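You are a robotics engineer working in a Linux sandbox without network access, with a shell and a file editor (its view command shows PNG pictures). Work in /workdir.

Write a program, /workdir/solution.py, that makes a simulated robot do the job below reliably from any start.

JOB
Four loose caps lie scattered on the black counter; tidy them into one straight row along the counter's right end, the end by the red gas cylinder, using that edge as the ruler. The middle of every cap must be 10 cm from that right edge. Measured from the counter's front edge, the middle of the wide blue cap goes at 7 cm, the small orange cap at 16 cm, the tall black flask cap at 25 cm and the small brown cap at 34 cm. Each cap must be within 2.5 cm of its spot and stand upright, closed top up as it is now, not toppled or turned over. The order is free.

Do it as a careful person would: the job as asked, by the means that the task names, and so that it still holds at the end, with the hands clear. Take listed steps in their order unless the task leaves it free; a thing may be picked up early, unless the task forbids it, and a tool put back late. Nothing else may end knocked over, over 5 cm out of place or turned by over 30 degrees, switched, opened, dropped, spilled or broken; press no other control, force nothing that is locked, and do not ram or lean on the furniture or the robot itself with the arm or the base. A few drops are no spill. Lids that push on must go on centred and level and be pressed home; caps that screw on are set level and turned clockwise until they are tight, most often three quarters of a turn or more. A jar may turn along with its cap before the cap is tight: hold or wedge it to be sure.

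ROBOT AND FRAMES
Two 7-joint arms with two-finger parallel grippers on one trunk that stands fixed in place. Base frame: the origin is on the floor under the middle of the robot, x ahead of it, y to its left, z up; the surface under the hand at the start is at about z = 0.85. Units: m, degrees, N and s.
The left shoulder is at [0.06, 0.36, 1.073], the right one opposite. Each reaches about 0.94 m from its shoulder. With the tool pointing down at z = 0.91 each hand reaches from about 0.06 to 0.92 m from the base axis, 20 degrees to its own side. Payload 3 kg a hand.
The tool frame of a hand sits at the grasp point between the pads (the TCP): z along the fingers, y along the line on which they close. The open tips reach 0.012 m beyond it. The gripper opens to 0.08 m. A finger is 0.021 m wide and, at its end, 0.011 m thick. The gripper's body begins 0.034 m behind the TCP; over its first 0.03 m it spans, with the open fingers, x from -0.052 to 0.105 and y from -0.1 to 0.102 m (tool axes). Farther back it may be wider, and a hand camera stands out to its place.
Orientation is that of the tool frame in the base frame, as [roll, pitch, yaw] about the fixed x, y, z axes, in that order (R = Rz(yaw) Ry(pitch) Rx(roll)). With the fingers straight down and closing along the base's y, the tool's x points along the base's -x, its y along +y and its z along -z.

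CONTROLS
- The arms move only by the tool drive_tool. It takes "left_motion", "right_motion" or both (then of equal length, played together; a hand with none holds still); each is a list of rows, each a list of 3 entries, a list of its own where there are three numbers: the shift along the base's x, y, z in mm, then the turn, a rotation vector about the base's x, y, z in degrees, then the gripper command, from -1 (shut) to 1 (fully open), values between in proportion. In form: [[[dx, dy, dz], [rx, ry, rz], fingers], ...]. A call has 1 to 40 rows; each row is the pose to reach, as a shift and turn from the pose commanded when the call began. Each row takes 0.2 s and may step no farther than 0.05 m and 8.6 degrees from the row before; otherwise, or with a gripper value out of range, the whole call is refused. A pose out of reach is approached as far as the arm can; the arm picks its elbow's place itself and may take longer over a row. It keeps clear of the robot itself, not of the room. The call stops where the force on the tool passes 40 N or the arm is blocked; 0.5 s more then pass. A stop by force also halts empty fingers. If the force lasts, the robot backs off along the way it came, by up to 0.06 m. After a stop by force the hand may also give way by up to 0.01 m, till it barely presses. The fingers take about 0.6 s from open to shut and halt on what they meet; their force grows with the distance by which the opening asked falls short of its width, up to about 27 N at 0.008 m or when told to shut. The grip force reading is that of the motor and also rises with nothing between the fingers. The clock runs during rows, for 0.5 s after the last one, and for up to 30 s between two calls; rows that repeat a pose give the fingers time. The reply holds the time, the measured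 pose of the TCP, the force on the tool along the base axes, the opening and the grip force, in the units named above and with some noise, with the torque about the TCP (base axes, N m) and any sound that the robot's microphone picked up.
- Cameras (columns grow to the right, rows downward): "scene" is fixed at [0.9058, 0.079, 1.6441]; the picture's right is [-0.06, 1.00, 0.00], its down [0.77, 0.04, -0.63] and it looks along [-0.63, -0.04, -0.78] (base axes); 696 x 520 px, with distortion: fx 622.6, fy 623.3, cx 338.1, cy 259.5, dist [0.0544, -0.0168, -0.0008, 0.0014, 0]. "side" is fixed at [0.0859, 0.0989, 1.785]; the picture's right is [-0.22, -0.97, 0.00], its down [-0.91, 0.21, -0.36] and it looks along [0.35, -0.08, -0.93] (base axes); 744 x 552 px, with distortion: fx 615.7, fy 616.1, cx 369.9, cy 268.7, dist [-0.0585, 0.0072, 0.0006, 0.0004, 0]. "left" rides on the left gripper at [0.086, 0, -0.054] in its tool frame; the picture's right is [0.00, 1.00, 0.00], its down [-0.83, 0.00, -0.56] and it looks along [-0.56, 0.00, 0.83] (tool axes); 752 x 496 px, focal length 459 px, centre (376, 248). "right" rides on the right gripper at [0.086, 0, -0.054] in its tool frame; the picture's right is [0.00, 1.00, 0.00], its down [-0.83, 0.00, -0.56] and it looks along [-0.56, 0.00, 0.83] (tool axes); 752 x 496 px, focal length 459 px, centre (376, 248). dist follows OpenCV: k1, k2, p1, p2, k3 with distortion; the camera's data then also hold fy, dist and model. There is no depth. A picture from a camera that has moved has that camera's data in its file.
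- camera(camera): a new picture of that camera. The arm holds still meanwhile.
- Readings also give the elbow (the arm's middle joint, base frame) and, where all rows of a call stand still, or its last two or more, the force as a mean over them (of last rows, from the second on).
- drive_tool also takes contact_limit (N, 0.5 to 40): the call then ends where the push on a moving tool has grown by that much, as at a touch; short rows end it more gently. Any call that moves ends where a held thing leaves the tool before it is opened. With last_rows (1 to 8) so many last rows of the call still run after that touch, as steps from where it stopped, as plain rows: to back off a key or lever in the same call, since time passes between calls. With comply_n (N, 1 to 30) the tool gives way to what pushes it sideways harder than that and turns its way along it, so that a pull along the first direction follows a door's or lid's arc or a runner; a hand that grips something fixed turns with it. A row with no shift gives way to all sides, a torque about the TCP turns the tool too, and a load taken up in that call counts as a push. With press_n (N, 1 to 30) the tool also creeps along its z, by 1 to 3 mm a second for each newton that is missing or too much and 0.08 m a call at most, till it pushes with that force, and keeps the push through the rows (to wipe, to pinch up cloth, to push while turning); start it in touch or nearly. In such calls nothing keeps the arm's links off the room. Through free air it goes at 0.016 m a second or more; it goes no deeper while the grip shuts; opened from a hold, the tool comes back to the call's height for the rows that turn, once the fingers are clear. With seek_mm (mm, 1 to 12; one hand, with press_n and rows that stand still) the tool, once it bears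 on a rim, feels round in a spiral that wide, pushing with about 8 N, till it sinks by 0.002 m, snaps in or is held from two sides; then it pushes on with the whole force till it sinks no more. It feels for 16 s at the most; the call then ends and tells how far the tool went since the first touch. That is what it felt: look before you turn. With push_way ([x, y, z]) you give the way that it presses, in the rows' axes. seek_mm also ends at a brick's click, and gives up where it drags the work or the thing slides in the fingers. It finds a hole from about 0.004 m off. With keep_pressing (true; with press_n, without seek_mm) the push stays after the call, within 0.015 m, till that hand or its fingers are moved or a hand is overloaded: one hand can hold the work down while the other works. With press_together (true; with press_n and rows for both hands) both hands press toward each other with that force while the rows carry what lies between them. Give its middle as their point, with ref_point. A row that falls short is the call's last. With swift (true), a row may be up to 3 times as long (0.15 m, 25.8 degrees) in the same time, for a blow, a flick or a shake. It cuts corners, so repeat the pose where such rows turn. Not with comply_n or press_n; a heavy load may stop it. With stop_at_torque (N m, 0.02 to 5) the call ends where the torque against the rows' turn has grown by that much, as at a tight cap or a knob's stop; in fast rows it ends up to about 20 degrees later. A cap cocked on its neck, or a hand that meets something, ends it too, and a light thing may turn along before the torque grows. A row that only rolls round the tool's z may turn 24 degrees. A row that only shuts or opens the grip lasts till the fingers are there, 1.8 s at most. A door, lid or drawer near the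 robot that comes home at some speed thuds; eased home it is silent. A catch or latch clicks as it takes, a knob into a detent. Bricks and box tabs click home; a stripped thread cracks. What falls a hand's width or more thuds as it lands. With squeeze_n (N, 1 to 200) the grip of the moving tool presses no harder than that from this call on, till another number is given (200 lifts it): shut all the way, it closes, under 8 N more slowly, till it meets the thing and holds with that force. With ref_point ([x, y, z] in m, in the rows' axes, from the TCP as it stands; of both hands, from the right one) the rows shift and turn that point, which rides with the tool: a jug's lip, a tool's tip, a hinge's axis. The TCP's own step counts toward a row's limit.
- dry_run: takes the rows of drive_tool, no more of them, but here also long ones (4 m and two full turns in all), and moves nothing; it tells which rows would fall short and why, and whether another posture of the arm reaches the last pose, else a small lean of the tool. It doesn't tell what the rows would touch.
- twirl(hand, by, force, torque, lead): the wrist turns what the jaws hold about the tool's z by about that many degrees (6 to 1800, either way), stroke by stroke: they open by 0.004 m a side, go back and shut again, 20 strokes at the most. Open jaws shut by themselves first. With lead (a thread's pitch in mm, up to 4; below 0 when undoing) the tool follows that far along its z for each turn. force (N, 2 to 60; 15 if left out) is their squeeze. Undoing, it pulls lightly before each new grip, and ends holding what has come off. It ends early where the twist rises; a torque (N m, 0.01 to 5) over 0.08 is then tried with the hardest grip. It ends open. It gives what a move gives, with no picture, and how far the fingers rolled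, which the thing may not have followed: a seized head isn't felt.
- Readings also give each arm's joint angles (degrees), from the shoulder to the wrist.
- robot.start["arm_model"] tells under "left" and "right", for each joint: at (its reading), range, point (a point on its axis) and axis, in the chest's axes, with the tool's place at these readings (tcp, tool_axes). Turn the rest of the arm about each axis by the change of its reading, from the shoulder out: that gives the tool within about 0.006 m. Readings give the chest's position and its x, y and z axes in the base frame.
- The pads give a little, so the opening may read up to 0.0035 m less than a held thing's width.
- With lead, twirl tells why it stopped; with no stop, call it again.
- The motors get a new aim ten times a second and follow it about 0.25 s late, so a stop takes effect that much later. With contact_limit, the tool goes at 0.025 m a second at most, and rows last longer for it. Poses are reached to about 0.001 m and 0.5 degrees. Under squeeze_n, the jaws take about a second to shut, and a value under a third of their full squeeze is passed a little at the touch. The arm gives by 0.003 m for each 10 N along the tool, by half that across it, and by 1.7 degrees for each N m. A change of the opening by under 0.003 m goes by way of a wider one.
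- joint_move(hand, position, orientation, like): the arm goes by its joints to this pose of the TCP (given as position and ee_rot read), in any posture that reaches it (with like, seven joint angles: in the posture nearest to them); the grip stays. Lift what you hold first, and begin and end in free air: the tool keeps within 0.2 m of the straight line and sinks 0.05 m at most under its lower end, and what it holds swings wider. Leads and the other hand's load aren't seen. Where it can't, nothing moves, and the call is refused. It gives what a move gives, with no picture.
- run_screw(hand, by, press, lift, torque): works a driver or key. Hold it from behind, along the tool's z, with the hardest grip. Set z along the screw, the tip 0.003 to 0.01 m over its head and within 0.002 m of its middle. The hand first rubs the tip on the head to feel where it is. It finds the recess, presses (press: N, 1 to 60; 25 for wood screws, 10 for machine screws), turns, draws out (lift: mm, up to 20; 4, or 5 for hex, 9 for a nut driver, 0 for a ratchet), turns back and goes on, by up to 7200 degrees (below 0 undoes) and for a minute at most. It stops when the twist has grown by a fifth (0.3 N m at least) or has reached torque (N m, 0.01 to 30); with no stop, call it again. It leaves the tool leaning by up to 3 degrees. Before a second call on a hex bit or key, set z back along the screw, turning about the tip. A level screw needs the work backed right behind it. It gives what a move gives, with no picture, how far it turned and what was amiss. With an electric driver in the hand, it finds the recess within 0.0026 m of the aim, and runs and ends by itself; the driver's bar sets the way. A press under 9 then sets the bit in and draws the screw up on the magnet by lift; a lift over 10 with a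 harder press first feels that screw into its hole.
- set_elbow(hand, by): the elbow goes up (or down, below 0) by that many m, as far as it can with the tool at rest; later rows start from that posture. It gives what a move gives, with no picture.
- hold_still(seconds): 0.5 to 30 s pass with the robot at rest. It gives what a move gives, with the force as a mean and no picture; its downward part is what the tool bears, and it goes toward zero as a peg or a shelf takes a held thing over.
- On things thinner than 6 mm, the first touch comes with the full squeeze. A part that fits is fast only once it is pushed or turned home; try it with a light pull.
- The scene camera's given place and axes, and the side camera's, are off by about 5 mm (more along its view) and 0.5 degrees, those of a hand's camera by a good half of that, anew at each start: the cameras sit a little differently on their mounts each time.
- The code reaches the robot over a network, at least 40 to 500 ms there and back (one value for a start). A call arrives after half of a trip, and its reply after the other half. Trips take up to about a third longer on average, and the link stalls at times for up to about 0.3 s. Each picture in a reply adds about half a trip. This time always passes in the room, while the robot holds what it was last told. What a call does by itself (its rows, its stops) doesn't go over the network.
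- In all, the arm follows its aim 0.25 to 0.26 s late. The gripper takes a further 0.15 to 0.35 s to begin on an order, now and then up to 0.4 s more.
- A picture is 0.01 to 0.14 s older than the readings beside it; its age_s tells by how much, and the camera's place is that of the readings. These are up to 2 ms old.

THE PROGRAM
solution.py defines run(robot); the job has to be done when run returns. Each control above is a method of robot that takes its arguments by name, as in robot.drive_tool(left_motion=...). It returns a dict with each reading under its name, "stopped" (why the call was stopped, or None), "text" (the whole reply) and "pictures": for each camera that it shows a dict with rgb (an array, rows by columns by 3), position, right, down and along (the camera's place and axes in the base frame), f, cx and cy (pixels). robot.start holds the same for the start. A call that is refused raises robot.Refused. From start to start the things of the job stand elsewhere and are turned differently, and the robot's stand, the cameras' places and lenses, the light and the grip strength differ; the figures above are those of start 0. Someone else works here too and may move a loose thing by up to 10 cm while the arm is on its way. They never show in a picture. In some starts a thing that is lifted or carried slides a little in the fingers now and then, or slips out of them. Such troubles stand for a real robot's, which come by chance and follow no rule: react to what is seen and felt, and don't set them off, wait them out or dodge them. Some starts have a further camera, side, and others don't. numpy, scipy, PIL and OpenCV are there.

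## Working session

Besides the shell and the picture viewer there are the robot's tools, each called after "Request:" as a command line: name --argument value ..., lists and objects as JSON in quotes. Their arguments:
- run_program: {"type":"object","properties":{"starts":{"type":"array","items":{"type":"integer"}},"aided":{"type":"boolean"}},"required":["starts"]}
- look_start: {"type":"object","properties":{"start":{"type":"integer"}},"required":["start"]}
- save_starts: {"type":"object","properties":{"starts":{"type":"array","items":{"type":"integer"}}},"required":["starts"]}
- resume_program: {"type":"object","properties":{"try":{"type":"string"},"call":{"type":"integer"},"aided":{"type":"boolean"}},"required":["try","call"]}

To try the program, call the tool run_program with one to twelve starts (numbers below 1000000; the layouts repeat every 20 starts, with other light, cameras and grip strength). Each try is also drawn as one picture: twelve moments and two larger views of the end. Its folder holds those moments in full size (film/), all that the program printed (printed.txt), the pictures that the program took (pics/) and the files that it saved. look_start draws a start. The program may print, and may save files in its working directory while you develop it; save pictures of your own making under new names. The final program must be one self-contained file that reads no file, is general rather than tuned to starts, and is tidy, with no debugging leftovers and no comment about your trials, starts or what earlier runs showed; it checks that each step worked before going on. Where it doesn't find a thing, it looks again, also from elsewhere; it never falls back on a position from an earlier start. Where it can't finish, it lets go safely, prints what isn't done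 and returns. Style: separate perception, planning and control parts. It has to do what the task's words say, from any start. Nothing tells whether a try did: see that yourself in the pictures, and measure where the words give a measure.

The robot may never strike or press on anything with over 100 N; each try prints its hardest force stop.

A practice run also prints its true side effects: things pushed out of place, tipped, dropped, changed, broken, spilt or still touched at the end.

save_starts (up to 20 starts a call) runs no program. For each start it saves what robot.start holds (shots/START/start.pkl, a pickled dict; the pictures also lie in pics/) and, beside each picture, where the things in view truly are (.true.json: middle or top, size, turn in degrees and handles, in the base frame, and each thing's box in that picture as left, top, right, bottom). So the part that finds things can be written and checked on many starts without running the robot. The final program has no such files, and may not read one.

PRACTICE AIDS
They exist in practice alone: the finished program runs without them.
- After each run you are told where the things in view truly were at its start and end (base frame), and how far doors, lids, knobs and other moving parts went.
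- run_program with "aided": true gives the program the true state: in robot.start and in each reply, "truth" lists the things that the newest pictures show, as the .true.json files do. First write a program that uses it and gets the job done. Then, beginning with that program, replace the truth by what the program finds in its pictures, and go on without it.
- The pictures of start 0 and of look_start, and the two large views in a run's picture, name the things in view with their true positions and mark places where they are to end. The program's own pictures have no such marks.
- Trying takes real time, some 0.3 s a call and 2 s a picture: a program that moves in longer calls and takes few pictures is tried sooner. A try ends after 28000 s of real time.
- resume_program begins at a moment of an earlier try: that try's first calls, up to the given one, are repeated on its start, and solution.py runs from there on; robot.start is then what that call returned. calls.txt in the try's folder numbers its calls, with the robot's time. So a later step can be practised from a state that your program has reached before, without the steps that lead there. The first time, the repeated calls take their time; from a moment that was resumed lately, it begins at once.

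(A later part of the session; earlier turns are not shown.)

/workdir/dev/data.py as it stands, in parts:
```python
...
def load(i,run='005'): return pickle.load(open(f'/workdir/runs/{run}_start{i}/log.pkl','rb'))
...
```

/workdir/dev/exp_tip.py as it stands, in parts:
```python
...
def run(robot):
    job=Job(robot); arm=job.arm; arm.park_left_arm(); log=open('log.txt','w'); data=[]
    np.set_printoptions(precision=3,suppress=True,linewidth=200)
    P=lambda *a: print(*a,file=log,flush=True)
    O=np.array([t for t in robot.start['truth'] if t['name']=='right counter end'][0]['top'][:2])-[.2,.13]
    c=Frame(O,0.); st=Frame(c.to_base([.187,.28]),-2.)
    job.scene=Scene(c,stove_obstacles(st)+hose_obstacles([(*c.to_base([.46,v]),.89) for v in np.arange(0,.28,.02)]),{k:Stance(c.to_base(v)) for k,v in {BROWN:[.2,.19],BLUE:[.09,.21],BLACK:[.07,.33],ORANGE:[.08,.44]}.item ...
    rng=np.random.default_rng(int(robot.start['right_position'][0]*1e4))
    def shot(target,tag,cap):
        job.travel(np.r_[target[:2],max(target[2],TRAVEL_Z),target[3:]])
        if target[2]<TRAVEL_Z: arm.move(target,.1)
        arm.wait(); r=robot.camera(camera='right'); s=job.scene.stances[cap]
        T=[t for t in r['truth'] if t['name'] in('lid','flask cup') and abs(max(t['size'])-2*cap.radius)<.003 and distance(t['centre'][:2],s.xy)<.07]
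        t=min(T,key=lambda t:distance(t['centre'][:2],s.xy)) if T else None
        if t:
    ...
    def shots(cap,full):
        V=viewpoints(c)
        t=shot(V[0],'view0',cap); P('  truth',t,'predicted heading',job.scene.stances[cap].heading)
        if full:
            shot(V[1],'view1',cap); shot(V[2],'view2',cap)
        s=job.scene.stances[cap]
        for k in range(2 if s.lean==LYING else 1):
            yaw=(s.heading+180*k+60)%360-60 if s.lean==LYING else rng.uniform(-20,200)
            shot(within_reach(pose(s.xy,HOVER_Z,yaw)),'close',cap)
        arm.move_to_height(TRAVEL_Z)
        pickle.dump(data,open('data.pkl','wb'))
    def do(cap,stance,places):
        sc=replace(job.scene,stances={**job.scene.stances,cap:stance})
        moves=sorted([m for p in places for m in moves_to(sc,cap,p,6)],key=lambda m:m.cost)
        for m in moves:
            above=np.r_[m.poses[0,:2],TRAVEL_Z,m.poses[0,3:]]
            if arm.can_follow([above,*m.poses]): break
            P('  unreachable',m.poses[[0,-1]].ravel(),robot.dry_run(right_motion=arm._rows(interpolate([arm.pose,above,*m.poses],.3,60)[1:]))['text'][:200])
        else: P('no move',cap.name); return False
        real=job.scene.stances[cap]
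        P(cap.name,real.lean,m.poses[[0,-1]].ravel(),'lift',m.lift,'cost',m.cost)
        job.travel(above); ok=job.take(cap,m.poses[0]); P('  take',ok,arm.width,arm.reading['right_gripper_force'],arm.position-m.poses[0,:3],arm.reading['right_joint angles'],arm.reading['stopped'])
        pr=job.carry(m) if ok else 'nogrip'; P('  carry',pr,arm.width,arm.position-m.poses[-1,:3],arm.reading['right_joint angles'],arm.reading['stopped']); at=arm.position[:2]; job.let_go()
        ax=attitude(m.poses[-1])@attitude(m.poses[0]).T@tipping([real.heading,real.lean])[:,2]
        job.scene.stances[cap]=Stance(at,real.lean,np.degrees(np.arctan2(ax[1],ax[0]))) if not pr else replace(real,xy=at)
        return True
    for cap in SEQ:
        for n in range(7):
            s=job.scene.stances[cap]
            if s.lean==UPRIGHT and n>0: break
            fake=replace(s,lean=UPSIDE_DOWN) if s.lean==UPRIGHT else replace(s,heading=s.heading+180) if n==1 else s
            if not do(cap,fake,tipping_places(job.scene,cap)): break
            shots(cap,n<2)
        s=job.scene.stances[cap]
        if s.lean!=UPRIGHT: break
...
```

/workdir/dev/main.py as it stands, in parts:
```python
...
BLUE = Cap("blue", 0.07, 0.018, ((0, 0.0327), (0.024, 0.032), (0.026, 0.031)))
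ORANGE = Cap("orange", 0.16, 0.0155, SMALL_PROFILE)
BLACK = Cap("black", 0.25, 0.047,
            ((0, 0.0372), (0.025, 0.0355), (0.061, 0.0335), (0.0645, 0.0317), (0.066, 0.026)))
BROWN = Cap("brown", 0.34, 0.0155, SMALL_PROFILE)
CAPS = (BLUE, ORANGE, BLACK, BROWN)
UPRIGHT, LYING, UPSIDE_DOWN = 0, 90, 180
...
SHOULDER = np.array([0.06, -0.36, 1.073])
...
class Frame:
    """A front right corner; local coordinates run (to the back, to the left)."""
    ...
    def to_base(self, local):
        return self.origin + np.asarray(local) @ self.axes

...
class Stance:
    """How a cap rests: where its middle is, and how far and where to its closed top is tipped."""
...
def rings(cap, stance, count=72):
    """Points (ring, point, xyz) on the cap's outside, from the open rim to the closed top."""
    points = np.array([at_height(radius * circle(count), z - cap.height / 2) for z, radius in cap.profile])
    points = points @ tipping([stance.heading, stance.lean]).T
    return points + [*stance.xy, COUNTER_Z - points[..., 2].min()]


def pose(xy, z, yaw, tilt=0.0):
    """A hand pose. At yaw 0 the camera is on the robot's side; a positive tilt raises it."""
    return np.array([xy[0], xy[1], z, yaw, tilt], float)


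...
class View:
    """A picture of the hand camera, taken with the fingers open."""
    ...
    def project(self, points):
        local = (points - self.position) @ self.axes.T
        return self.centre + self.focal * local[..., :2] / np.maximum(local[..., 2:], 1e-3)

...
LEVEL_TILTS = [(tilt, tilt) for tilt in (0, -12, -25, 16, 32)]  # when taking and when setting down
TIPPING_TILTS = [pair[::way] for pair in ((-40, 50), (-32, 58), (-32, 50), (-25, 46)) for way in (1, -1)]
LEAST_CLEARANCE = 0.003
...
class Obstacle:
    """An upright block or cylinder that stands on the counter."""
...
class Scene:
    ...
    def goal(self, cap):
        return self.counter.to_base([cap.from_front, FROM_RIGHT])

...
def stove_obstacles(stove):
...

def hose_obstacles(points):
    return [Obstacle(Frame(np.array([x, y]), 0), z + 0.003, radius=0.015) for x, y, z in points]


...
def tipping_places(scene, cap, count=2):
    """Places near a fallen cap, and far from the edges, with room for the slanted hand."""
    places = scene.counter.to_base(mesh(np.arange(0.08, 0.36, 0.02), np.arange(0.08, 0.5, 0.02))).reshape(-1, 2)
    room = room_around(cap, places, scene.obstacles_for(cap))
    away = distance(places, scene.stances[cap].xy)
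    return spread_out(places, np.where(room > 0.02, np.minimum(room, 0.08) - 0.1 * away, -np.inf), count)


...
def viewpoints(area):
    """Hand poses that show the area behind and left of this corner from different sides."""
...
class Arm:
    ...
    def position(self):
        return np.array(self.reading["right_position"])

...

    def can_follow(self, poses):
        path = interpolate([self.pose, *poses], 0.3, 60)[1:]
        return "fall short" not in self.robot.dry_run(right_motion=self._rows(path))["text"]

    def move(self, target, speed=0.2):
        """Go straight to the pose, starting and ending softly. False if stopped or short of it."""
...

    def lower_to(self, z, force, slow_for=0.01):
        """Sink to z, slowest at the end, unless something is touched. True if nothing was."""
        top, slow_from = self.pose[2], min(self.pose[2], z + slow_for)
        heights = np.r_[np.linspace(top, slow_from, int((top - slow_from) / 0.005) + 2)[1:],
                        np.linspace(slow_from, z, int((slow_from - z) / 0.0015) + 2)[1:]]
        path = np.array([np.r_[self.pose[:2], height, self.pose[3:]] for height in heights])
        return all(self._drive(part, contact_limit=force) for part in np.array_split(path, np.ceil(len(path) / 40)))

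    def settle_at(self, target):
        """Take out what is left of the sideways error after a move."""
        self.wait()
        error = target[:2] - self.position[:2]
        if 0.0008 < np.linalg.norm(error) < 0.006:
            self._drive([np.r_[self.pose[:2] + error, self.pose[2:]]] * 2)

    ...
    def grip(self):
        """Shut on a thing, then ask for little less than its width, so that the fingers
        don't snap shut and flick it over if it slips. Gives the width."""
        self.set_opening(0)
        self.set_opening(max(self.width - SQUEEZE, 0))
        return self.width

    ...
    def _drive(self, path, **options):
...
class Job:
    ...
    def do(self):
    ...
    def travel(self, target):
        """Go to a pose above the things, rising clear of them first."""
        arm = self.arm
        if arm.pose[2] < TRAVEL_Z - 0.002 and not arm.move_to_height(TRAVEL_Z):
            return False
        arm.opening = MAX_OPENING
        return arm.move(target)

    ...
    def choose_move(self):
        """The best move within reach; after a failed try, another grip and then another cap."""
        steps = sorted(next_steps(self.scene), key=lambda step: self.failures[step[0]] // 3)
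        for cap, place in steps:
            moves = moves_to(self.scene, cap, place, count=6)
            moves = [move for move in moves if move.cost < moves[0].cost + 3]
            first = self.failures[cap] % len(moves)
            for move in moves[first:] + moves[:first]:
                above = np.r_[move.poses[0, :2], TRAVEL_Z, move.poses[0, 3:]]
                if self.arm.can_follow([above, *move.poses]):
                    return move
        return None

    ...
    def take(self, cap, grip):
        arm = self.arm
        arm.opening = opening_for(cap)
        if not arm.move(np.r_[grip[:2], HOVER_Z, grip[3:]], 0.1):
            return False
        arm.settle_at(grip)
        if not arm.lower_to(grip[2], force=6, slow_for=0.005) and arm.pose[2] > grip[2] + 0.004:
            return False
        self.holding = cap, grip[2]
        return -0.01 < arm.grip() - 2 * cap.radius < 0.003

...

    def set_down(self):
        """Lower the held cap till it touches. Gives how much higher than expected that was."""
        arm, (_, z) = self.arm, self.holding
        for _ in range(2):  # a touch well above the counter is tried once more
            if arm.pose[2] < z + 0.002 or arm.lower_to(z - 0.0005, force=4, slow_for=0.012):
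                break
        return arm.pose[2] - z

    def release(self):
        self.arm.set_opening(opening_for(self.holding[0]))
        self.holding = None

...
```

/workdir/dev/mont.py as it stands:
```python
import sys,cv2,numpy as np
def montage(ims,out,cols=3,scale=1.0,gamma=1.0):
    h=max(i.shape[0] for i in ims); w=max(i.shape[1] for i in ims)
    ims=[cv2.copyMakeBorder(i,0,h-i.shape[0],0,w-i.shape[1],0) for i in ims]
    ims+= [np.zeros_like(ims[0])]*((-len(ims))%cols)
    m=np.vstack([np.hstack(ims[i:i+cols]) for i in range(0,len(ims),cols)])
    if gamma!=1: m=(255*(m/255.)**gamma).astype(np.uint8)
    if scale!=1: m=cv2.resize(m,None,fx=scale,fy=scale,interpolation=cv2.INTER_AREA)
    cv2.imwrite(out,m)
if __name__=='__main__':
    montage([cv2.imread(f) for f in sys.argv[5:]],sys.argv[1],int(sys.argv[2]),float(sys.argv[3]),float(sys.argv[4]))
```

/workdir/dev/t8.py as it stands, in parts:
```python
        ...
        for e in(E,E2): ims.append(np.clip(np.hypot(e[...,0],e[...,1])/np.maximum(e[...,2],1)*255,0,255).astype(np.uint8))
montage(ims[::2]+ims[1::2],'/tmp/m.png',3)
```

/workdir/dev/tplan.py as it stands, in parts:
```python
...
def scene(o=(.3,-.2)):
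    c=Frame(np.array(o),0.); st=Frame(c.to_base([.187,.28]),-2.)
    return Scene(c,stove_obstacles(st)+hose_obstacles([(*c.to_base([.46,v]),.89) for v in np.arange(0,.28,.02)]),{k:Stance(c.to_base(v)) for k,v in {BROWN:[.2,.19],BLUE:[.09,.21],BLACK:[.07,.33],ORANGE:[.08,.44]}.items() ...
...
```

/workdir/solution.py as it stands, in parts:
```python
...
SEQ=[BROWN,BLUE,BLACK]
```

```bash
cd /workdir && cat > dev/crops.py <<'EOF'
import sys,pickle; sys.path.insert(0,'dev')
from main import *
from mont import montage
def crops(path,keep=lambda e:True,size=150):
    out=[]
    for i,e in enumerate(pickle.load(open(path,'rb'))):
        if not keep(e): continue
        cap={c.name:c for c in CAPS}[e['cap']]; xy,lean,h=e['stances'][cap.name]
        v=View(e['pic'],np.zeros(6)); px=v.project(rings(cap,Stance(xy,lean,h)).reshape(-1,3))
        c=(px.max(0)+px.min(0))/2; r=np.ptp(px,axis=0).max()*.7
        M=np.array([[size/2/r,0,size/2-c[0]*size/2/r],[0,size/2/r,size/2-c[1]*size/2/r]])
        im=cv2.warpAffine(e['pic']['rgb'][...,::-1].copy(),M,(size,size),flags=cv2.INTER_CUBIC)
        cv2.putText(im,f"{i} {e['tag']} {lean}",(2,12),0,.4,(255,255,255),1); out.append(im)
    return out
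if __name__=='__main__':
    montage([c for p in sys.argv[1:] for c in crops(p,size=180)],'/tmp/m.png',8,1,.7)
EOF
python3 dev/crops.py runs/010_start0/data.pkl
```

```text
(no output)
```

View /tmp/m.png

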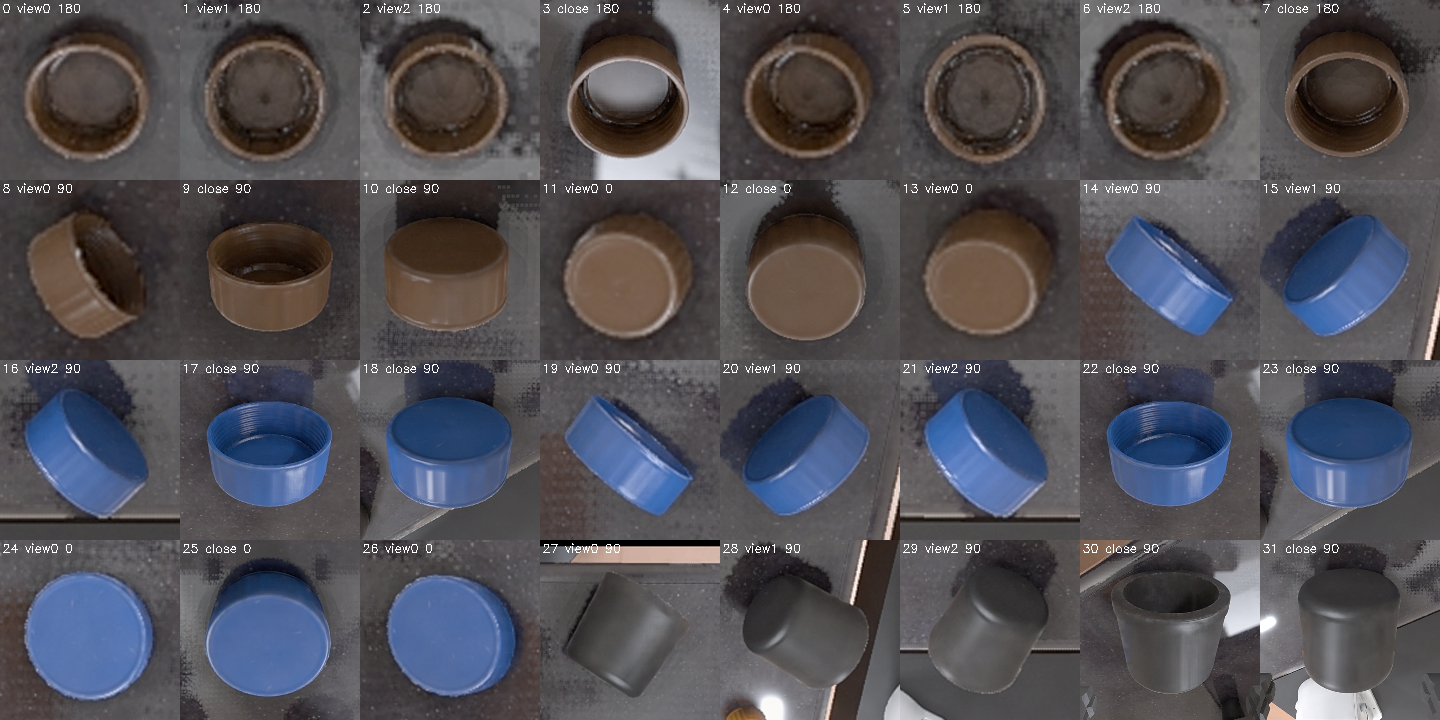

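```bash
cd /workdir && python3 - <<'EOF'
s=open('dev/main.py').read()
s=s.replace("((-40, 50), (-32, 58), (-32, 50), (-25, 46))","((-40, 50), (-32, 58), (-32, 50))")
s=s.replace('''def hose_obstacles(points):''','''def shoulder_obstacles():
    return [Obstacle(Frame(SHOULDER[:2] * [1, side], 0), SHOULDER[2] + 0.2, radius=0.07) for side in (1, -1)]


def hose_obstacles(points):''')
s=s.replace('''    def can_follow(self, poses):''','''    def raise_elbow(self):
        self.reading = self.robot.set_elbow(hand="right", by=0.3)

    def can_follow(self, poses):''')
s=s.replace('''        if not arm.lower_to(grip[2], force=6, slow_for=0.005) and arm.pose[2] > grip[2] + 0.004:
            return False
''','''        if arm.lower_to(grip[2], force=6, slow_for=0.005) > 0.004:
            return False
''')
a=s.index("    def lower_to(self"); b=s.index("    def settle_at(")
s=s[:a]+'''    def lower_to(self, z, force, slow_for):
        """Sink to z, slowest at the end, unless something is touched. Gives the height left to go."""
        for _ in range(2):  # a touch on the way counts only if it is felt twice
            top, slow_from = self.pose[2], min(self.pose[2], z + slow_for)
            if top < z + 0.0025:
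                break
            heights = np.r_[np.linspace(top, slow_from, int((top - slow_from) / 0.005) + 2)[1:],
                            np.linspace(slow_from, z, int((slow_from - z) / 0.0015) + 2)[1:]]
            for part in np.array_split(heights, np.ceil(len(heights) / 40)):
                if not self._drive([np.r_[self.pose[:2], z_row, self.pose[3:]] for z_row in part], contact_limit=force):
                    break
        return self.pose[2] - z

'''+s[b:]
a=s.index("    def set_down(self):"); b=s.index("    def release(self):")
s=s[:a]+'''    def set_down(self):
        """Lower the held cap till it touches. Gives how much higher than expected that was."""
        return self.arm.lower_to(self.holding[1] - 0.0005, force=4, slow_for=0.012)

'''+s[b:]
s=s.replace('''            moves = [move for move in moves if move.cost < moves[0].cost + 3]
            first = self.failures[cap] % len(moves)
''','''            first = self.failures[cap] % sum(move.cost < moves[0].cost + 3 for move in moves)
''')
open('dev/main.py','w').write(s)

e=open('dev/exp_tip.py').read()
e=e.replace("Scene(c,stove_obstacles(st)+","Scene(c,shoulder_obstacles()+stove_obstacles(st)+")
e=e.replace("        sc=replace(job.scene","        job.travel(viewpoints(c)[0]); j0=arm.reading['right_joint angles']; t0=arm.reading['time_s']; arm.raise_elbow(); P('  elbow',j0,arm.reading['right_joint angles'],arm.reading['time_s']-t0,arm.position-arm.pose[:3],arm.reading['stopped'])\n        sc=replace(job.scene")
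e=e.replace("        pickle.dump(data,open('data.pkl','wb'))\n    def do","    def do")
a=e.index("    for cap in SEQ:")
e=e[:a]+'''    SEQ=[[BLUE,BLACK],[BROWN,ORANGE]][rng.integers(2)]
    for cap in SEQ:
        if cap in(BLACK,ORANGE):
            do(cap,job.scene.stances[cap],[c.to_base([.18,.09])]); shot(viewpoints(c)[0],'view0',cap)
        for n in range(6):
            s=job.scene.stances[cap]
            if s.lean==UPRIGHT and n>0: break
            fake=replace(s,lean=UPSIDE_DOWN) if s.lean==UPRIGHT else replace(s,heading=s.heading+180) if n==1 else s
            if not do(cap,fake,tipping_places(job.scene,cap)): break
            shots(cap,n<2)
        s=job.scene.stances[cap]
        if s.lean!=UPRIGHT: break
        if cap is SEQ[0]: do(cap,s,[job.scene.goal(cap)]); shot(viewpoints(c)[0],'view0',cap)
    pickle.dump(data,open('data.pkl','wb'))
'''
open('dev/exp_tip.py','w').write(e)
import pickle,numpy as np
for i in range(20):
    st=pickle.load(open(f'shots/{i}/start.pkl','rb')); print(i,np.random.default_rng(int(st['right_position'][0]*1e4)).integers(2),end='; ')
EOF
cat dev/main.py dev/exp_tip.py > solution.py; python3 -c "import solution"
```

```text
0 1; 1 1; 2 0; 3 0; 4 0; 5 1; 6 1; 7 0; 8 1; 9 0; 10 1; 11 0; 12 1; 13 1; 14 0; 15 1; 16 0; 17 1; 18 1; 19 0; 
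```

Request:
run_program --starts '[2,3,4,7,5,6,8,10]' --aided true

```text
start 2: the program ran to its end; ended at 576 s after 260 calls; force stops 0; side effects: none; picture: runs/011_start2/film.png
truly, at the start (base frame, m): lid middle [0.5, -0.01, 0.859], turned -90.0 degrees; right counter end top [0.5, -0.07, 0.85], turned -90.0 degrees; flask cup middle [0.37, 0.13, 0.883], turned -90.0 degrees; lid middle [0.38, 0.24, 0.859], turned -90.0 degrees; lid middle [0.39, 0.01, 0.863], turned -90.0 degrees; right pan support middle [0.665, 0.229, 0.953], turned -92.0 degrees; gas stove middle [0.659, 0.356, 0.906], turned -92.0 degrees; right burner knob middle [0.487, 0.247, 0.906], turned to 0.0 degrees (shut 0.0, open 165.0); left pan support middle [0.673, 0.499, 0.953], turned -92.0 degrees
truly, at the end (base frame, m): lid middle [0.5, -0.01, 0.859], turned -90.0 degrees; right counter end top [0.5, -0.07, 0.85], turned -90.0 degrees; flask cup middle [0.58, -0.12, 0.883], turned -80.0 degrees; lid middle [0.38, 0.24, 0.859], turned -90.0 degrees; lid middle [0.37, -0.099, 0.863], turned -148.0 degrees; gas hose middle [0.779, -0.239, 0.743]; right pan support middle [0.665, 0.229, 0.953], turned -92.0 degrees; right burner knob middle [0.487, 0.247, 0.906], turned to 0.0 degrees (shut 0.0, open 165.0); left burner knob middle [0.495, 0.516, 0.906], turned to 0.0 degrees (shut 0.0, open 165.0)
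truly, parts that move: right burner knob turns from 0 (shut) to 165 (open) degrees: 0 at the start, 0 to 0 on the way, 0 at the end; gas regulator switch turns from 0 (shut) to 90 (open) degrees: 90 at the start, 90 to 90 on the way, 90 at the end; left burner knob turns from 0 (shut) to 165 (open) degrees: 0 at the start, 0 to 0 on the way, 0 at the end

start 3: the program ran to its end; ended at 464 s after 230 calls; force stops 0; side effects: none; picture: runs/011_start3/film.png
truly, at the start (base frame, m): lid middle [0.5, -0.01, 0.859], turned -90.0 degrees; right counter end top [0.5, -0.07, 0.85], turned -90.0 degrees; flask cup middle [0.37, 0.13, 0.883], turned -90.0 degrees; lid middle [0.38, 0.24, 0.859], turned -90.0 degrees; lid middle [0.39, 0.01, 0.863], turned -90.0 degrees; right pan support middle [0.665, 0.229, 0.953], turned -92.0 degrees; right burner knob middle [0.487, 0.247, 0.906], turned to 0.0 degrees (shut 0.0, open 165.0); gas stove middle [0.659, 0.356, 0.906], turned -92.0 degrees; left pan support middle [0.673, 0.499, 0.953], turned -92.0 degrees; gas hose middle [0.779, -0.239, 0.743]
truly, at the end (base frame, m): lid middle [0.5, -0.01, 0.859], turned -90.0 degrees; right counter end top [0.5, -0.07, 0.85], turned -90.0 degrees; flask cup middle [0.6, -0.121, 0.883], turned -70.0 degrees; lid middle [0.38, 0.24, 0.859], turned -90.0 degrees; lid middle [0.372, -0.099, 0.863], turned -150.0 degrees; gas hose middle [0.779, -0.239, 0.743]; right pan support middle [0.665, 0.229, 0.953], turned -92.0 degrees; right burner knob middle [0.487, 0.247, 0.906], turned to 0.0 degrees (shut 0.0, open 165.0); marble mortar middle [0.453, 0.75, 0.877], turned -90.0 degrees; marble pestle middle [0.485, 0.689, 0.865], turned -134.0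 degrees
truly, parts that move: right burner knob turns from 0 (shut) to 165 (open) degrees: 0 at the start, 0 to 0 on the way, 0 at the end; right pantry cupboard door turns from 0 (shut) to 108 (open) degrees: 0 at the start, 0 to 0 on the way, 0 at the end; gas regulator switch turns from 0 (shut) to 90 (open) degrees: 90 at the start, 90 to 90 on the way, 90 at the end

start 4: the program ran to its end; ended at 482 s after 227 calls; force stops 0; side effects: none; picture: runs/011_start4/film.png
truly, at the start (base frame, m): lid middle [0.55, -0.06, 0.859], turned -90.0 degrees; right counter end top [0.55, -0.12, 0.85], turned -90.0 degrees; flask cup middle [0.42, 0.08, 0.883], turned -90.0 degrees; lid middle [0.43, 0.19, 0.859], turned -90.0 degrees; lid middle [0.44, -0.04, 0.863], turned -90.0 degrees; right burner knob middle [0.537, 0.197, 0.906], turned to 0.0 degrees (shut 0.0, open 165.0); right pan support middle [0.715, 0.179, 0.953], turned -92.0 degrees; gas stove middle [0.709, 0.305, 0.906], turned -92.0 degrees; left pan support middle [0.723, 0.449, 0.953], turned -92.0 degrees
truly, at the end (base frame, m): lid middle [0.55, -0.06, 0.859], turned -90.0 degrees; right counter end top [0.55, -0.12, 0.85], turned -90.0 degrees; flask cup middle [0.65, -0.17, 0.883], turned -91.0 degrees; lid middle [0.43, 0.19, 0.859], turned -90.0 degrees; lid middle [0.419, -0.15, 0.863], turned -146.0 degrees; gas hose middle [0.829, -0.289, 0.743]; right pan support middle [0.715, 0.179, 0.953], turned -92.0 degrees; right burner knob middle [0.537, 0.197, 0.906], turned to 0.0 degrees (shut 0.0, open 165.0)
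truly, parts that move: right burner knob turns from 0 (shut) to 165 (open) degrees: 0 at the start, 0 to 0 on the way, 0 at the end; gas regulator switch turns from 0 (shut) to 90 (open) degrees: 90 at the start, 90 to 90 on the way, 90 at the end

start 7: the program ran to its end; ended at 679 s after 302 calls; force stops 0; side effects: none; picture: runs/011_start7/film.png
truly, at the start (base frame, m): lid middle [0.5, 0.04, 0.859], turned -90.0 degrees; right counter end top [0.5, -0.02, 0.85], turned -90.0 degrees; flask cup middle [0.37, 0.18, 0.883], turned -90.0 degrees; lid middle [0.38, 0.29, 0.859], turned -90.0 degrees; lid middle [0.39, 0.06, 0.863], turned -90.0 degrees; right pan support middle [0.665, 0.279, 0.953], turned -92.0 degrees; right burner knob middle [0.487, 0.297, 0.906], turned to 0.0 degrees (shut 0.0, open 165.0); gas stove middle [0.659, 0.406, 0.906], turned -92.0 degrees; left pan support middle [0.673, 0.549, 0.953], turned -92.0 degrees; left burner knob middle [0.495, 0.566, 0.906], turned to 0.0 degrees (shut 0.0, open 165.0)
truly, at the end (base frame, m): lid middle [0.5, 0.04, 0.859], turned -90.0 degrees; right counter end top [0.5, -0.02, 0.85], turned -90.0 degrees; flask cup middle [0.597, -0.069, 0.883], turned -71.0 degrees; lid middle [0.38, 0.29, 0.859], turned -90.0 degrees; lid middle [0.369, -0.051, 0.863], turned -179.0 degrees; gas hose middle [0.779, -0.189, 0.743]; right pan support middle [0.665, 0.279, 0.953], turned -92.0 degrees; right burner knob middle [0.487, 0.297, 0.906], turned to 0.0 degrees (shut 0.0, open 165.0); left burner knob middle [0.495, 0.566, 0.906], turned to 0.0 degrees (shut 0.0, open 165.0)
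truly, parts that move: right burner knob turns from 0 (shut) to 165 (open) degrees: 0 at the start, 0 to 0 on the way, 0 at the end; left burner knob turns from 0 (shut) to 165 (open) degrees: 0 at the start, 0 to 0 on the way, 0 at the end; gas regulator switch turns from 0 (shut) to 90 (open) degrees: 90 at the start, 90 to 90 on the way, 90 at the end

start 5: the program ran to its end; ended at 468 s after 186 calls; force stops 0; side effects: none; picture: runs/011_start5/film.png
truly, at the start (base frame, m): lid middle [0.55, -0.01, 0.859], turned -90.0 degrees; right counter end top [0.55, -0.07, 0.85], turned -90.0 degrees; flask cup middle [0.42, 0.13, 0.883], turned -90.0 degrees; lid middle [0.43, 0.24, 0.859], turned -90.0 degrees; lid middle [0.44, 0.01, 0.863], turned -90.0 degrees; right burner knob middle [0.537, 0.247, 0.906], turned to 0.0 degrees (shut 0.0, open 165.0); right pan support middle [0.715, 0.229, 0.953], turned -92.0 degrees; gas stove middle [0.709, 0.355, 0.906], turned -92.0 degrees; left burner knob middle [0.545, 0.516, 0.906], turned to 0.0 degrees (shut 0.0, open 165.0); left pan support middle [0.723, 0.499, 0.953], turned -92.0 degrees; gas hose middle [0.829, -0.239, 0.743]
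truly, at the end (base frame, m): lid middle [0.684, -0.095, 0.859], turned -100.0 degrees; right counter end top [0.55, -0.07, 0.85], turned -90.0 degrees; flask cup middle [0.42, 0.13, 0.883], turned -90.0 degrees; lid middle [0.531, -0.098, 0.859], turned -164.0 degrees; lid middle [0.44, 0.011, 0.863], turned -90.0 degrees; right burner knob middle [0.537, 0.247, 0.906], turned to 0.0 degrees (shut 0.0, open 165.0); right pan support middle [0.715, 0.229, 0.953], turned -92.0 degrees; gas hose middle [0.829, -0.239, 0.743]; left burner knob middle [0.545, 0.516, 0.906], turned to 0.0 degrees (shut 0.0, open 165.0)
truly, parts that move: right burner knob turns from 0 (shut) to 165 (open) degrees: 0 at the start, 0 to 0 on the way, 0 at the end; left burner knob turns from 0 (shut) to 165 (open) degrees: 0 at the start, 0 to 0 on the way, 0 at the end; right pantry cupboard door turns from 0 (shut) to 108 (open) degrees: 0 at the start, 0 to 0 on the way, 0 at the end; gas regulator switch turns from 0 (shut) to 90 (open) degrees: 90 at the start, 90 to 90 on the way, 90 at the end

start 6: the program ran to its end; ended at 381 s after 157 calls; force stops 0; side effects: none; picture: runs/011_start6/film.png
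truly, at the start (base frame, m): lid middle [0.5, -0.01, 0.859], turned -90.0 degrees; right counter end top [0.5, -0.07, 0.85], turned -90.0 degrees; flask cup middle [0.37, 0.13, 0.883], turned -90.0 degrees; lid middle [0.38, 0.24, 0.859], turned -90.0 degrees; lid middle [0.39, 0.01, 0.863], turned -90.0 degrees; right pan support middle [0.665, 0.229, 0.953], turned -92.0 degrees; gas stove middle [0.659, 0.356, 0.906], turned -92.0 degrees; left pan support middle [0.673, 0.499, 0.953], turned -92.0 degrees; right burner knob middle [0.487, 0.247, 0.906], turned to 0.0 degrees (shut 0.0, open 165.0); gas hose middle [0.779, -0.238, 0.743]
truly, at the end (base frame, m): lid middle [0.635, -0.093, 0.859], turned -100.0 degrees; right counter end top [0.5, -0.07, 0.85], turned -90.0 degrees; flask cup middle [0.37, 0.13, 0.883], turned -90.0 degrees; lid middle [0.388, -0.121, 0.859], turned 172.0 degrees; lid middle [0.39, 0.011, 0.863], turned -90.0 degrees; right burner knob middle [0.487, 0.247, 0.906], turned to 0.0 degrees (shut 0.0, open 165.0)
truly, parts that move: right burner knob turns from 0 (shut) to 165 (open) degrees: 0 at the start, 0 to 0 on the way, 0 at the end; right pantry cupboard door turns from 0 (shut) to 108 (open) degrees: 0 at the start, 0 to 0 on the way, 0 at the end; gas regulator switch turns from 0 (shut) to 90 (open) degrees: 90 at the start, 90 to 90 on the way, 90 at the end

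start 8: the program ran to its end; ended at 396 s after 190 calls; force stops 0; side effects: none; picture: runs/011_start8/film.png
truly, at the start (base frame, m): lid middle [0.5, 0.04, 0.859], turned -90.0 degrees; right counter end top [0.5, -0.02, 0.85], turned -90.0 degrees; flask cup middle [0.37, 0.18, 0.883], turned -90.0 degrees; lid middle [0.38, 0.29, 0.859], turned -90.0 degrees; lid middle [0.39, 0.06, 0.863], turned -90.0 degrees; right burner knob middle [0.487, 0.297, 0.906], turned to 0.0 degrees (shut 0.0, open 165.0); right pan support middle [0.665, 0.279, 0.953], turned -92.0 degrees; gas stove middle [0.659, 0.406, 0.906], turned -92.0 degrees; left burner knob middle [0.495, 0.566, 0.906], turned to 0.0 degrees (shut 0.0, open 165.0); left pan support middle [0.673, 0.549, 0.953], turned -92.0 degrees; gas hose middle [0.779, -0.189, 0.743]
truly, at the end (base frame, m): lid middle [0.64, -0.051, 0.859], turned -100.0 degrees; right counter end top [0.5, -0.02, 0.85], turned -90.0 degrees; flask cup middle [0.37, 0.18, 0.883], turned -90.0 degrees; lid middle [0.479, -0.07, 0.859], turned -146.0 degrees; lid middle [0.39, 0.06, 0.863], turned -90.0 degrees; right burner knob middle [0.487, 0.297, 0.906], turned to 0.0 degrees (shut 0.0, open 165.0); right pan support middle [0.665, 0.279, 0.953], turned -92.0 degrees; left burner knob middle [0.495, 0.566, 0.906], turned to 0.0 degrees (shut 0.0, open 165.0); gas hose middle [0.779, -0.189, 0.743]
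truly, parts that move: right burner knob turns from 0 (shut) to 165 (open) degrees: 0 at the start, 0 to 0 on the way, 0 at the end; left burner knob turns from 0 (shut) to 165 (open) degrees: 0 at the start, 0 to 0 on the way, 0 at the end; right pantry cupboard door turns from 0 (shut) to 108 (open) degrees: 0 at the start, 0 to 0 on the way, 0 at the end; gas regulator switch turns from 0 (shut) to 90 (open) degrees: 90 at the start, 90 to 90 on the way, 90 at the end

start 10: the program ran to its end; ended at 457 s after 186 calls; force stops 1, the hardest at 40 N; side effects: none; picture: runs/011_start10/film.png
truly, at the start (base frame, m): lid middle [0.55, -0.06, 0.859], turned -90.0 degrees; right counter end top [0.55, -0.12, 0.85], turned -90.0 degrees; flask cup middle [0.42, 0.08, 0.883], turned -90.0 degrees; lid middle [0.43, 0.19, 0.859], turned -90.0 degrees; lid middle [0.44, -0.04, 0.863], turned -90.0 degrees; right burner knob middle [0.537, 0.197, 0.906], turned to 0.0 degrees (shut 0.0, open 165.0); right pan support middle [0.715, 0.179, 0.953], turned -92.0 degrees; gas stove middle [0.709, 0.306, 0.906], turned -92.0 degrees; left burner knob middle [0.545, 0.467, 0.906], turned to 0.0 degrees (shut 0.0, open 165.0); left pan support middle [0.723, 0.449, 0.953], turned -92.0 degrees
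truly, at the end (base frame, m): lid middle [0.69, -0.15, 0.859], turned -100.0 degrees; right counter end top [0.55, -0.12, 0.85], turned -90.0 degrees; flask cup middle [0.42, 0.08, 0.883], turned -90.0 degrees; lid middle [0.515, -0.171, 0.859], turned -100.0 degrees; lid middle [0.44, -0.041, 0.863], turned -90.0 degrees; right burner knob middle [0.537, 0.197, 0.906], turned to 0.0 degrees (shut 0.0, open 165.0); right pan support middle [0.715, 0.179, 0.953], turned -92.0 degrees; gas hose middle [0.829, -0.288, 0.743]; marble mortar middle [0.503, 0.7, 0.877], turned -90.0 degrees
truly, parts that move: right burner knob turns from 0 (shut) to 165 (open) degrees: 0 at the start, 0 to 0 on the way, 0 at the end; left burner knob turns from 0 (shut) to 165 (open) degrees: 0 at the start, 0 to 0 on the way, 0 at the end; gas regulator switch turns from 0 (shut) to 90 (open) degrees: 90 at the start, 90 to 90 on the way, 90 at the end
```

```bash
cd /workdir; grep -h elbow runs/011_start2/log.txt | head -5; for s in 2 3 4 7 5 6 8 10; do echo "== $s"; python3 - $s <<'EOF'
import sys,re
out=''
for l in open(f'runs/011_start{sys.argv[1]}/log.txt'):
    if re.match('(blue|black|brown|orange)',l):
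        v=l.split('[')[1].split(']')[0].split(); out+='\n'+l.split('[')[0]+f'yaw {v[3]}>{v[8]} tilt {v[4]}>{v[9]}'
    elif 'take False' in l: out+=' TAKEFAIL '+l[12:60]
    elif l.startswith('  carry') and 'carry None' not in l: out+=' '+l[7:50]
    elif 'truth' in l: m=re.search("'yaw': (.*?), 'tilt': (\d+)",l); out+=' -> '+(m.group(2) if m else 'LOST')
    elif 'unreach' in l: out+=' U'
    elif 'no move' in l: out+=' NOMOVE'
print(out.strip())
EOF
done
```

```text
  elbow [26.1, 6.4, 19.0, 87.6, 8.5, 97.1, 45.4] [26.1, 6.3, 19.0, 87.6, 8.5, 97.0, 45.4] 1.0999999999999996 [ 0.001 -0.001  0.   ] None
  elbow [-78.5, -12.7, 114.4, 87.2, 20.5, 99.8, 36.4] [-78.5, -12.7, 114.4, 87.2, 20.5, 99.8, 36.4] 1.0 [ 0.    -0.001 -0.   ] None
  elbow [-21.5, 49.8, 102.8, 86.0, -34.7, 105.9, 77.3] [-13.9, 11.7, 64.5, 88.3, 1.2, 96.0, 51.0] 2.0 [ 0.001 -0.002 -0.   ] None
  elbow [16.2, 7.0, 30.1, 87.6, 7.1, 97.0, 46.5] [16.2, 6.9, 30.1, 87.6, 7.1, 97.0, 46.4] 1.0 [ 0.001 -0.     0.   ] None
  elbow [21.1, 6.6, 24.7, 87.6, 7.8, 96.9, 46.3] [21.1, 6.6, 24.7, 87.6, 7.8, 96.9, 46.3] 1.0 [0.    0.001 0.001] None
== 2
blue 0 yaw 40.>-10. tilt -32.>58. -> 90
blue 90 yaw -10.>-10. tilt -40.>50. -> 180
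blue 180 yaw -10.>-10. tilt 50.>-40. -> 90
blue 90 yaw -10.>-10. tilt 58.>-32. -> 0
blue 0 yaw 40.>40. tilt 0.>0.
black 0 yaw 40.>40. tilt 0.>0.  slipped or was stopped on the way 0.0655 [
black 0 yaw 10.>10. tilt -40.>50. -> 90
black 90 yaw 10.>10. tilt -40.>50.  met something at its new place 0.0729 [-0. -> 90
black 90 yaw 10.>10. tilt 50.>-40. -> 0
== 3
blue 0 yaw 40.>-10. tilt -32.>58. -> 90
blue 90 yaw -10.>-10. tilt -40.>50. -> 180
blue 180 yaw -10.>-10. tilt 50.>-40. -> 90
blue 90 yaw -10.>-10. tilt 58.>-32. -> 0
blue 0 yaw 40.>40. tilt 0.>0.
black 0 yaw 40.>40. tilt 0.>0.
black 0 yaw 10.>10. tilt 50.>-40. -> 90
black 90 yaw 10.>20. tilt -40.>50. -> 0
== 4
blue 0 yaw 40.>-10. tilt -32.>58. -> 90
blue 90 yaw -10.>-10. tilt -40.>50. -> 180
blue 180 yaw -10.>-10. tilt 50.>-40. -> 90
blue 90 yaw -10.>-10. tilt 58.>-32. -> 0
blue 0 yaw 30.>30. tilt 0.>0.
black 0 yaw 40.>40. tilt 0.>0.
black 0 yaw 10.>10. tilt 50.>-40. -> 90
black 90 yaw 10.>0. tilt -40.>50. -> 0
== 7
blue 0 yaw 40.>-10. tilt -32.>58. -> 90
blue 90 yaw -10.>-10. tilt -40.>50. -> LOST
blue 90 yaw -24.245>-20. tilt 58.>-32.  met something at its new place 0.0643 [ 0. -> LOST
blue 90 yaw 155.755>150. tilt -40.>50.  met something at its new place 0.063 [ 0.0 -> 180
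blue 180 yaw -10.>-10. tilt 50.>-40. -> 90
blue 90 yaw -10.>-10. tilt 58.>-32. -> 0
blue 0 yaw 50.>50. tilt 0.>0.
black 0 yaw 40.>40. tilt 0.>0.
black 0 yaw 10.>10. tilt 50.>-40. -> 90
black 90 yaw 10.>20. tilt -40.>50. -> 0
== 5
brown 0 yaw 210.>180. tilt 50.>-32. TAKEFAIL  0.057 0.1 [-0.001  0.001  0.005] [2.5, 26.6, 30  nogrip 0.057 [-0.101  0.031  0.002] [2.5,  -> 0
brown 0 yaw 50.>40. tilt 0.>0.
orange 0 yaw 40.>-10. tilt 0.>0.
orange 0 yaw -80.>-80. tilt 50.>-32. -> 90
orange 90 yaw -80.>-80. tilt 50.>-32. -> 180
orange 180 yaw -80.>-80. tilt 50.>-32. -> 90
orange 90 yaw -80.>-80. tilt 50.>-32. -> 0
== 6
brown 0 yaw 210.>180. tilt 50.>-32. TAKEFAIL  0.0572 0.1 [-0.001 -0.     0.005] [7.8, 20.2, 2  nogrip 0.0572 [-0.101  0.03   0.002] [7.8, -> 0
brown 0 yaw 50.>40. tilt 0.>0.
orange 0 yaw 40.>-10. tilt 0.>0.
orange 0 yaw -40.>-40. tilt 50.>-32. -> 180
orange 180 yaw -50.>-50. tilt 50.>-32. -> 90
orange 90 yaw -50.>-50. tilt 50.>-32. -> 0
== 8
brown 0 yaw 210.>180. tilt 50.>-32. TAKEFAIL  0.0571 0.0 [-0.001 -0.     0.005] [14.0, 24.0,   nogrip 0.0571 [-0.101  0.03   0.001] [14.0 -> 0
brown 0 yaw 50.>40. tilt 0.>0.
orange 0 yaw 40.>-10. tilt 0.>0.
orange 0 yaw -30.>-30. tilt 50.>-32. -> 90
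orange 90 yaw 150.>170. tilt -32.>50. -> 180
orange 180 yaw -30.>-30. tilt 50.>-32. -> 90
orange 90 yaw 150.>170. tilt -32.>50. -> 0
== 10
brown 0 yaw 210.>180. tilt 50.>-32. TAKEFAIL  0.0572 0.1 [0.    0.001 0.004] [-3.7, 23.7, 32.  nogrip 0.0572 [-0.1    0.03   0.001] [-3.7 -> 0
brown 0 yaw 50.>40. tilt 0.>0.
orange 0 yaw 40.>-10. tilt 0.>0.
orange 0 yaw -20.>-30. tilt -32.>50. -> 90
orange 90 yaw -30.>-30. tilt -32.>50. -> 180
orange 180 yaw -10.>-10. tilt -32.>50. -> 90
orange 90 yaw -10.>-10. tilt -32.>50. -> 0<stdin>:8: SyntaxWarning: invalid escape sequence '\d'
<stdin>:8: SyntaxWarning: invalid escape sequence '\d'
<stdin>:8: SyntaxWarning: invalid escape sequence '\d'
<stdin>:8: SyntaxWarning: invalid escape sequence '\d'
<stdin>:8: SyntaxWarning: invalid escape sequence '\d'
<stdin>:8: SyntaxWarning: invalid escape sequence '\d'
<stdin>:8: SyntaxWarning: invalid escape sequence '\d'
<stdin>:8: SyntaxWarning: invalid escape sequence '\d'
```

```bash
cd /workdir && sed -n 6,22p runs/011_start7/log.txt | grep -v elbow | cut -c1-250; echo; grep -A3 "^black 90" runs/011_start2/log.txt | cut -c1-250; grep -h "40 N" runs/011_start10/log.txt | cut -c1-250; ls runs/011_start5/film; python3 dev/crops.py runs/011_start{7,2,8}/data.pkl
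```

```text
blue 90 [  0.368  -0.025   0.883 -10.    -40.      0.38   -0.03    0.869 -10.     50.   ] lift 0.026 cost 0.23202533329367694
  take True 0.0646 22.0 [-0.001 -0.001 -0.001] [-42.0, -30.0, 97.3, 152.8, -43.9, 11.0, 112.8] None
  carry None 0.0797 [-0. -0.  0.] [-25.2, 47.6, 61.5, 120.5, -4.4, 70.6, 53.4] None
  truth None predicted heading -24.245057876761035
blue 90 [  0.385  -0.032   0.883 -24.245  58.      0.38   -0.03    0.869 -20.    -32.   ] lift 0.026 cost 0.3475059826000051
  take True 0.0643 22.4 [ 0.     0.001 -0.001] [-8.6, 30.5, 39.0, 122.6, 28.3, 72.5, 38.7] None
  carry met something at its new place 0.0643 [ 0.004 -0.003  0.04 ] [71.8, 30.0, -47.1, 119.7, 56.4, 97.6, 19.7] None
  truth None predicted heading -24.245057876761035
blue 90 [  0.39   -0.035   0.883 155.755 -40.      0.38   -0.03    0.869 150.     50.   ] lift 0.026 cost 0.4290263854957066
  take True 0.063 36.2 [ 0.001 -0.001  0.001] [139.6, -52.2, -106.2, 130.5, -18.8, 57.5, -106.0] None
  carry met something at its new place 0.063 [ 0.009 -0.005  0.039] [132.9, -82.6, -94.1, 127.7, -46.6, 74.7, -83.4] None
  truth {'name': 'lid', 'centre': [0.339, -0.025, 0.863], 'size': [0.066, 0.065, 0.026], 'yaw': -27.0, 'tilt': 180, 'foot_top_z': [0.85, 0.876]} predicted heading -24.245057876761035
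blue 180 [  0.339  -0.025   0.869 -10.     50.      0.38   -0.03    0.883 -10.    -40.   ] lift 0.026 cost 0.5344459568946788

black 90 [  0.529  -0.134   0.887  10.    -40.      0.58   -0.12    0.912  10.     50.   ] lift 0.037000000000000005 cost 0.2598258837739942
  take True 0.073 18.8 [-0.  0. -0.] [-99.5, -25.3, 128.0, 152.4, -5.0, -25.6, 32.8] None
  carry met something at its new place 0.0729 [-0.051 -0.014  0.012] [-112.0, -13.0, 148.9, 151.1, 34.6, -21.3, -6.7] None
  truth {'name': 'flask cup', 'centre': [0.562, -0.129, 0.886], 'size': [0.074, 0.072, 0.066], 'yaw': -80.0, 'tilt': 90, 'foot_top_z': [0.85, 0.922]} predicted heading 9.999999999999998
--
black 90 [  0.585  -0.125   0.887  10.     50.      0.58   -0.12    0.907  10.    -40.   ] lift 0.037000000000000005 cost 0.5782548418714504
  take True 0.0732 18.8 [ 0.     0.    -0.001] [-133.0, -60.8, 136.3, 66.2, 35.5, 117.3, -6.7] None
  carry None 0.08 [-0.    -0.001  0.001] [-119.2, -21.0, 150.3, 143.0, 18.9, -18.9, 6.0] None
  truth {'name': 'flask cup', 'centre': [0.58, -0.12, 0.883], 'size': [0.074, 0.072, 0.066], 'yaw': -80.0, 'tilt': 0, 'foot_top_z': [0.85, 0.916]} predicted heading 171.32474342870444
00_0s.png
01_30s.png
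02_52s.png
03_80s.png
04_105s.png
05_128s.png
06_167s.png
07_201s.png
08_251s.png
09_320s.png
10_384s.png
11_468s.png
```

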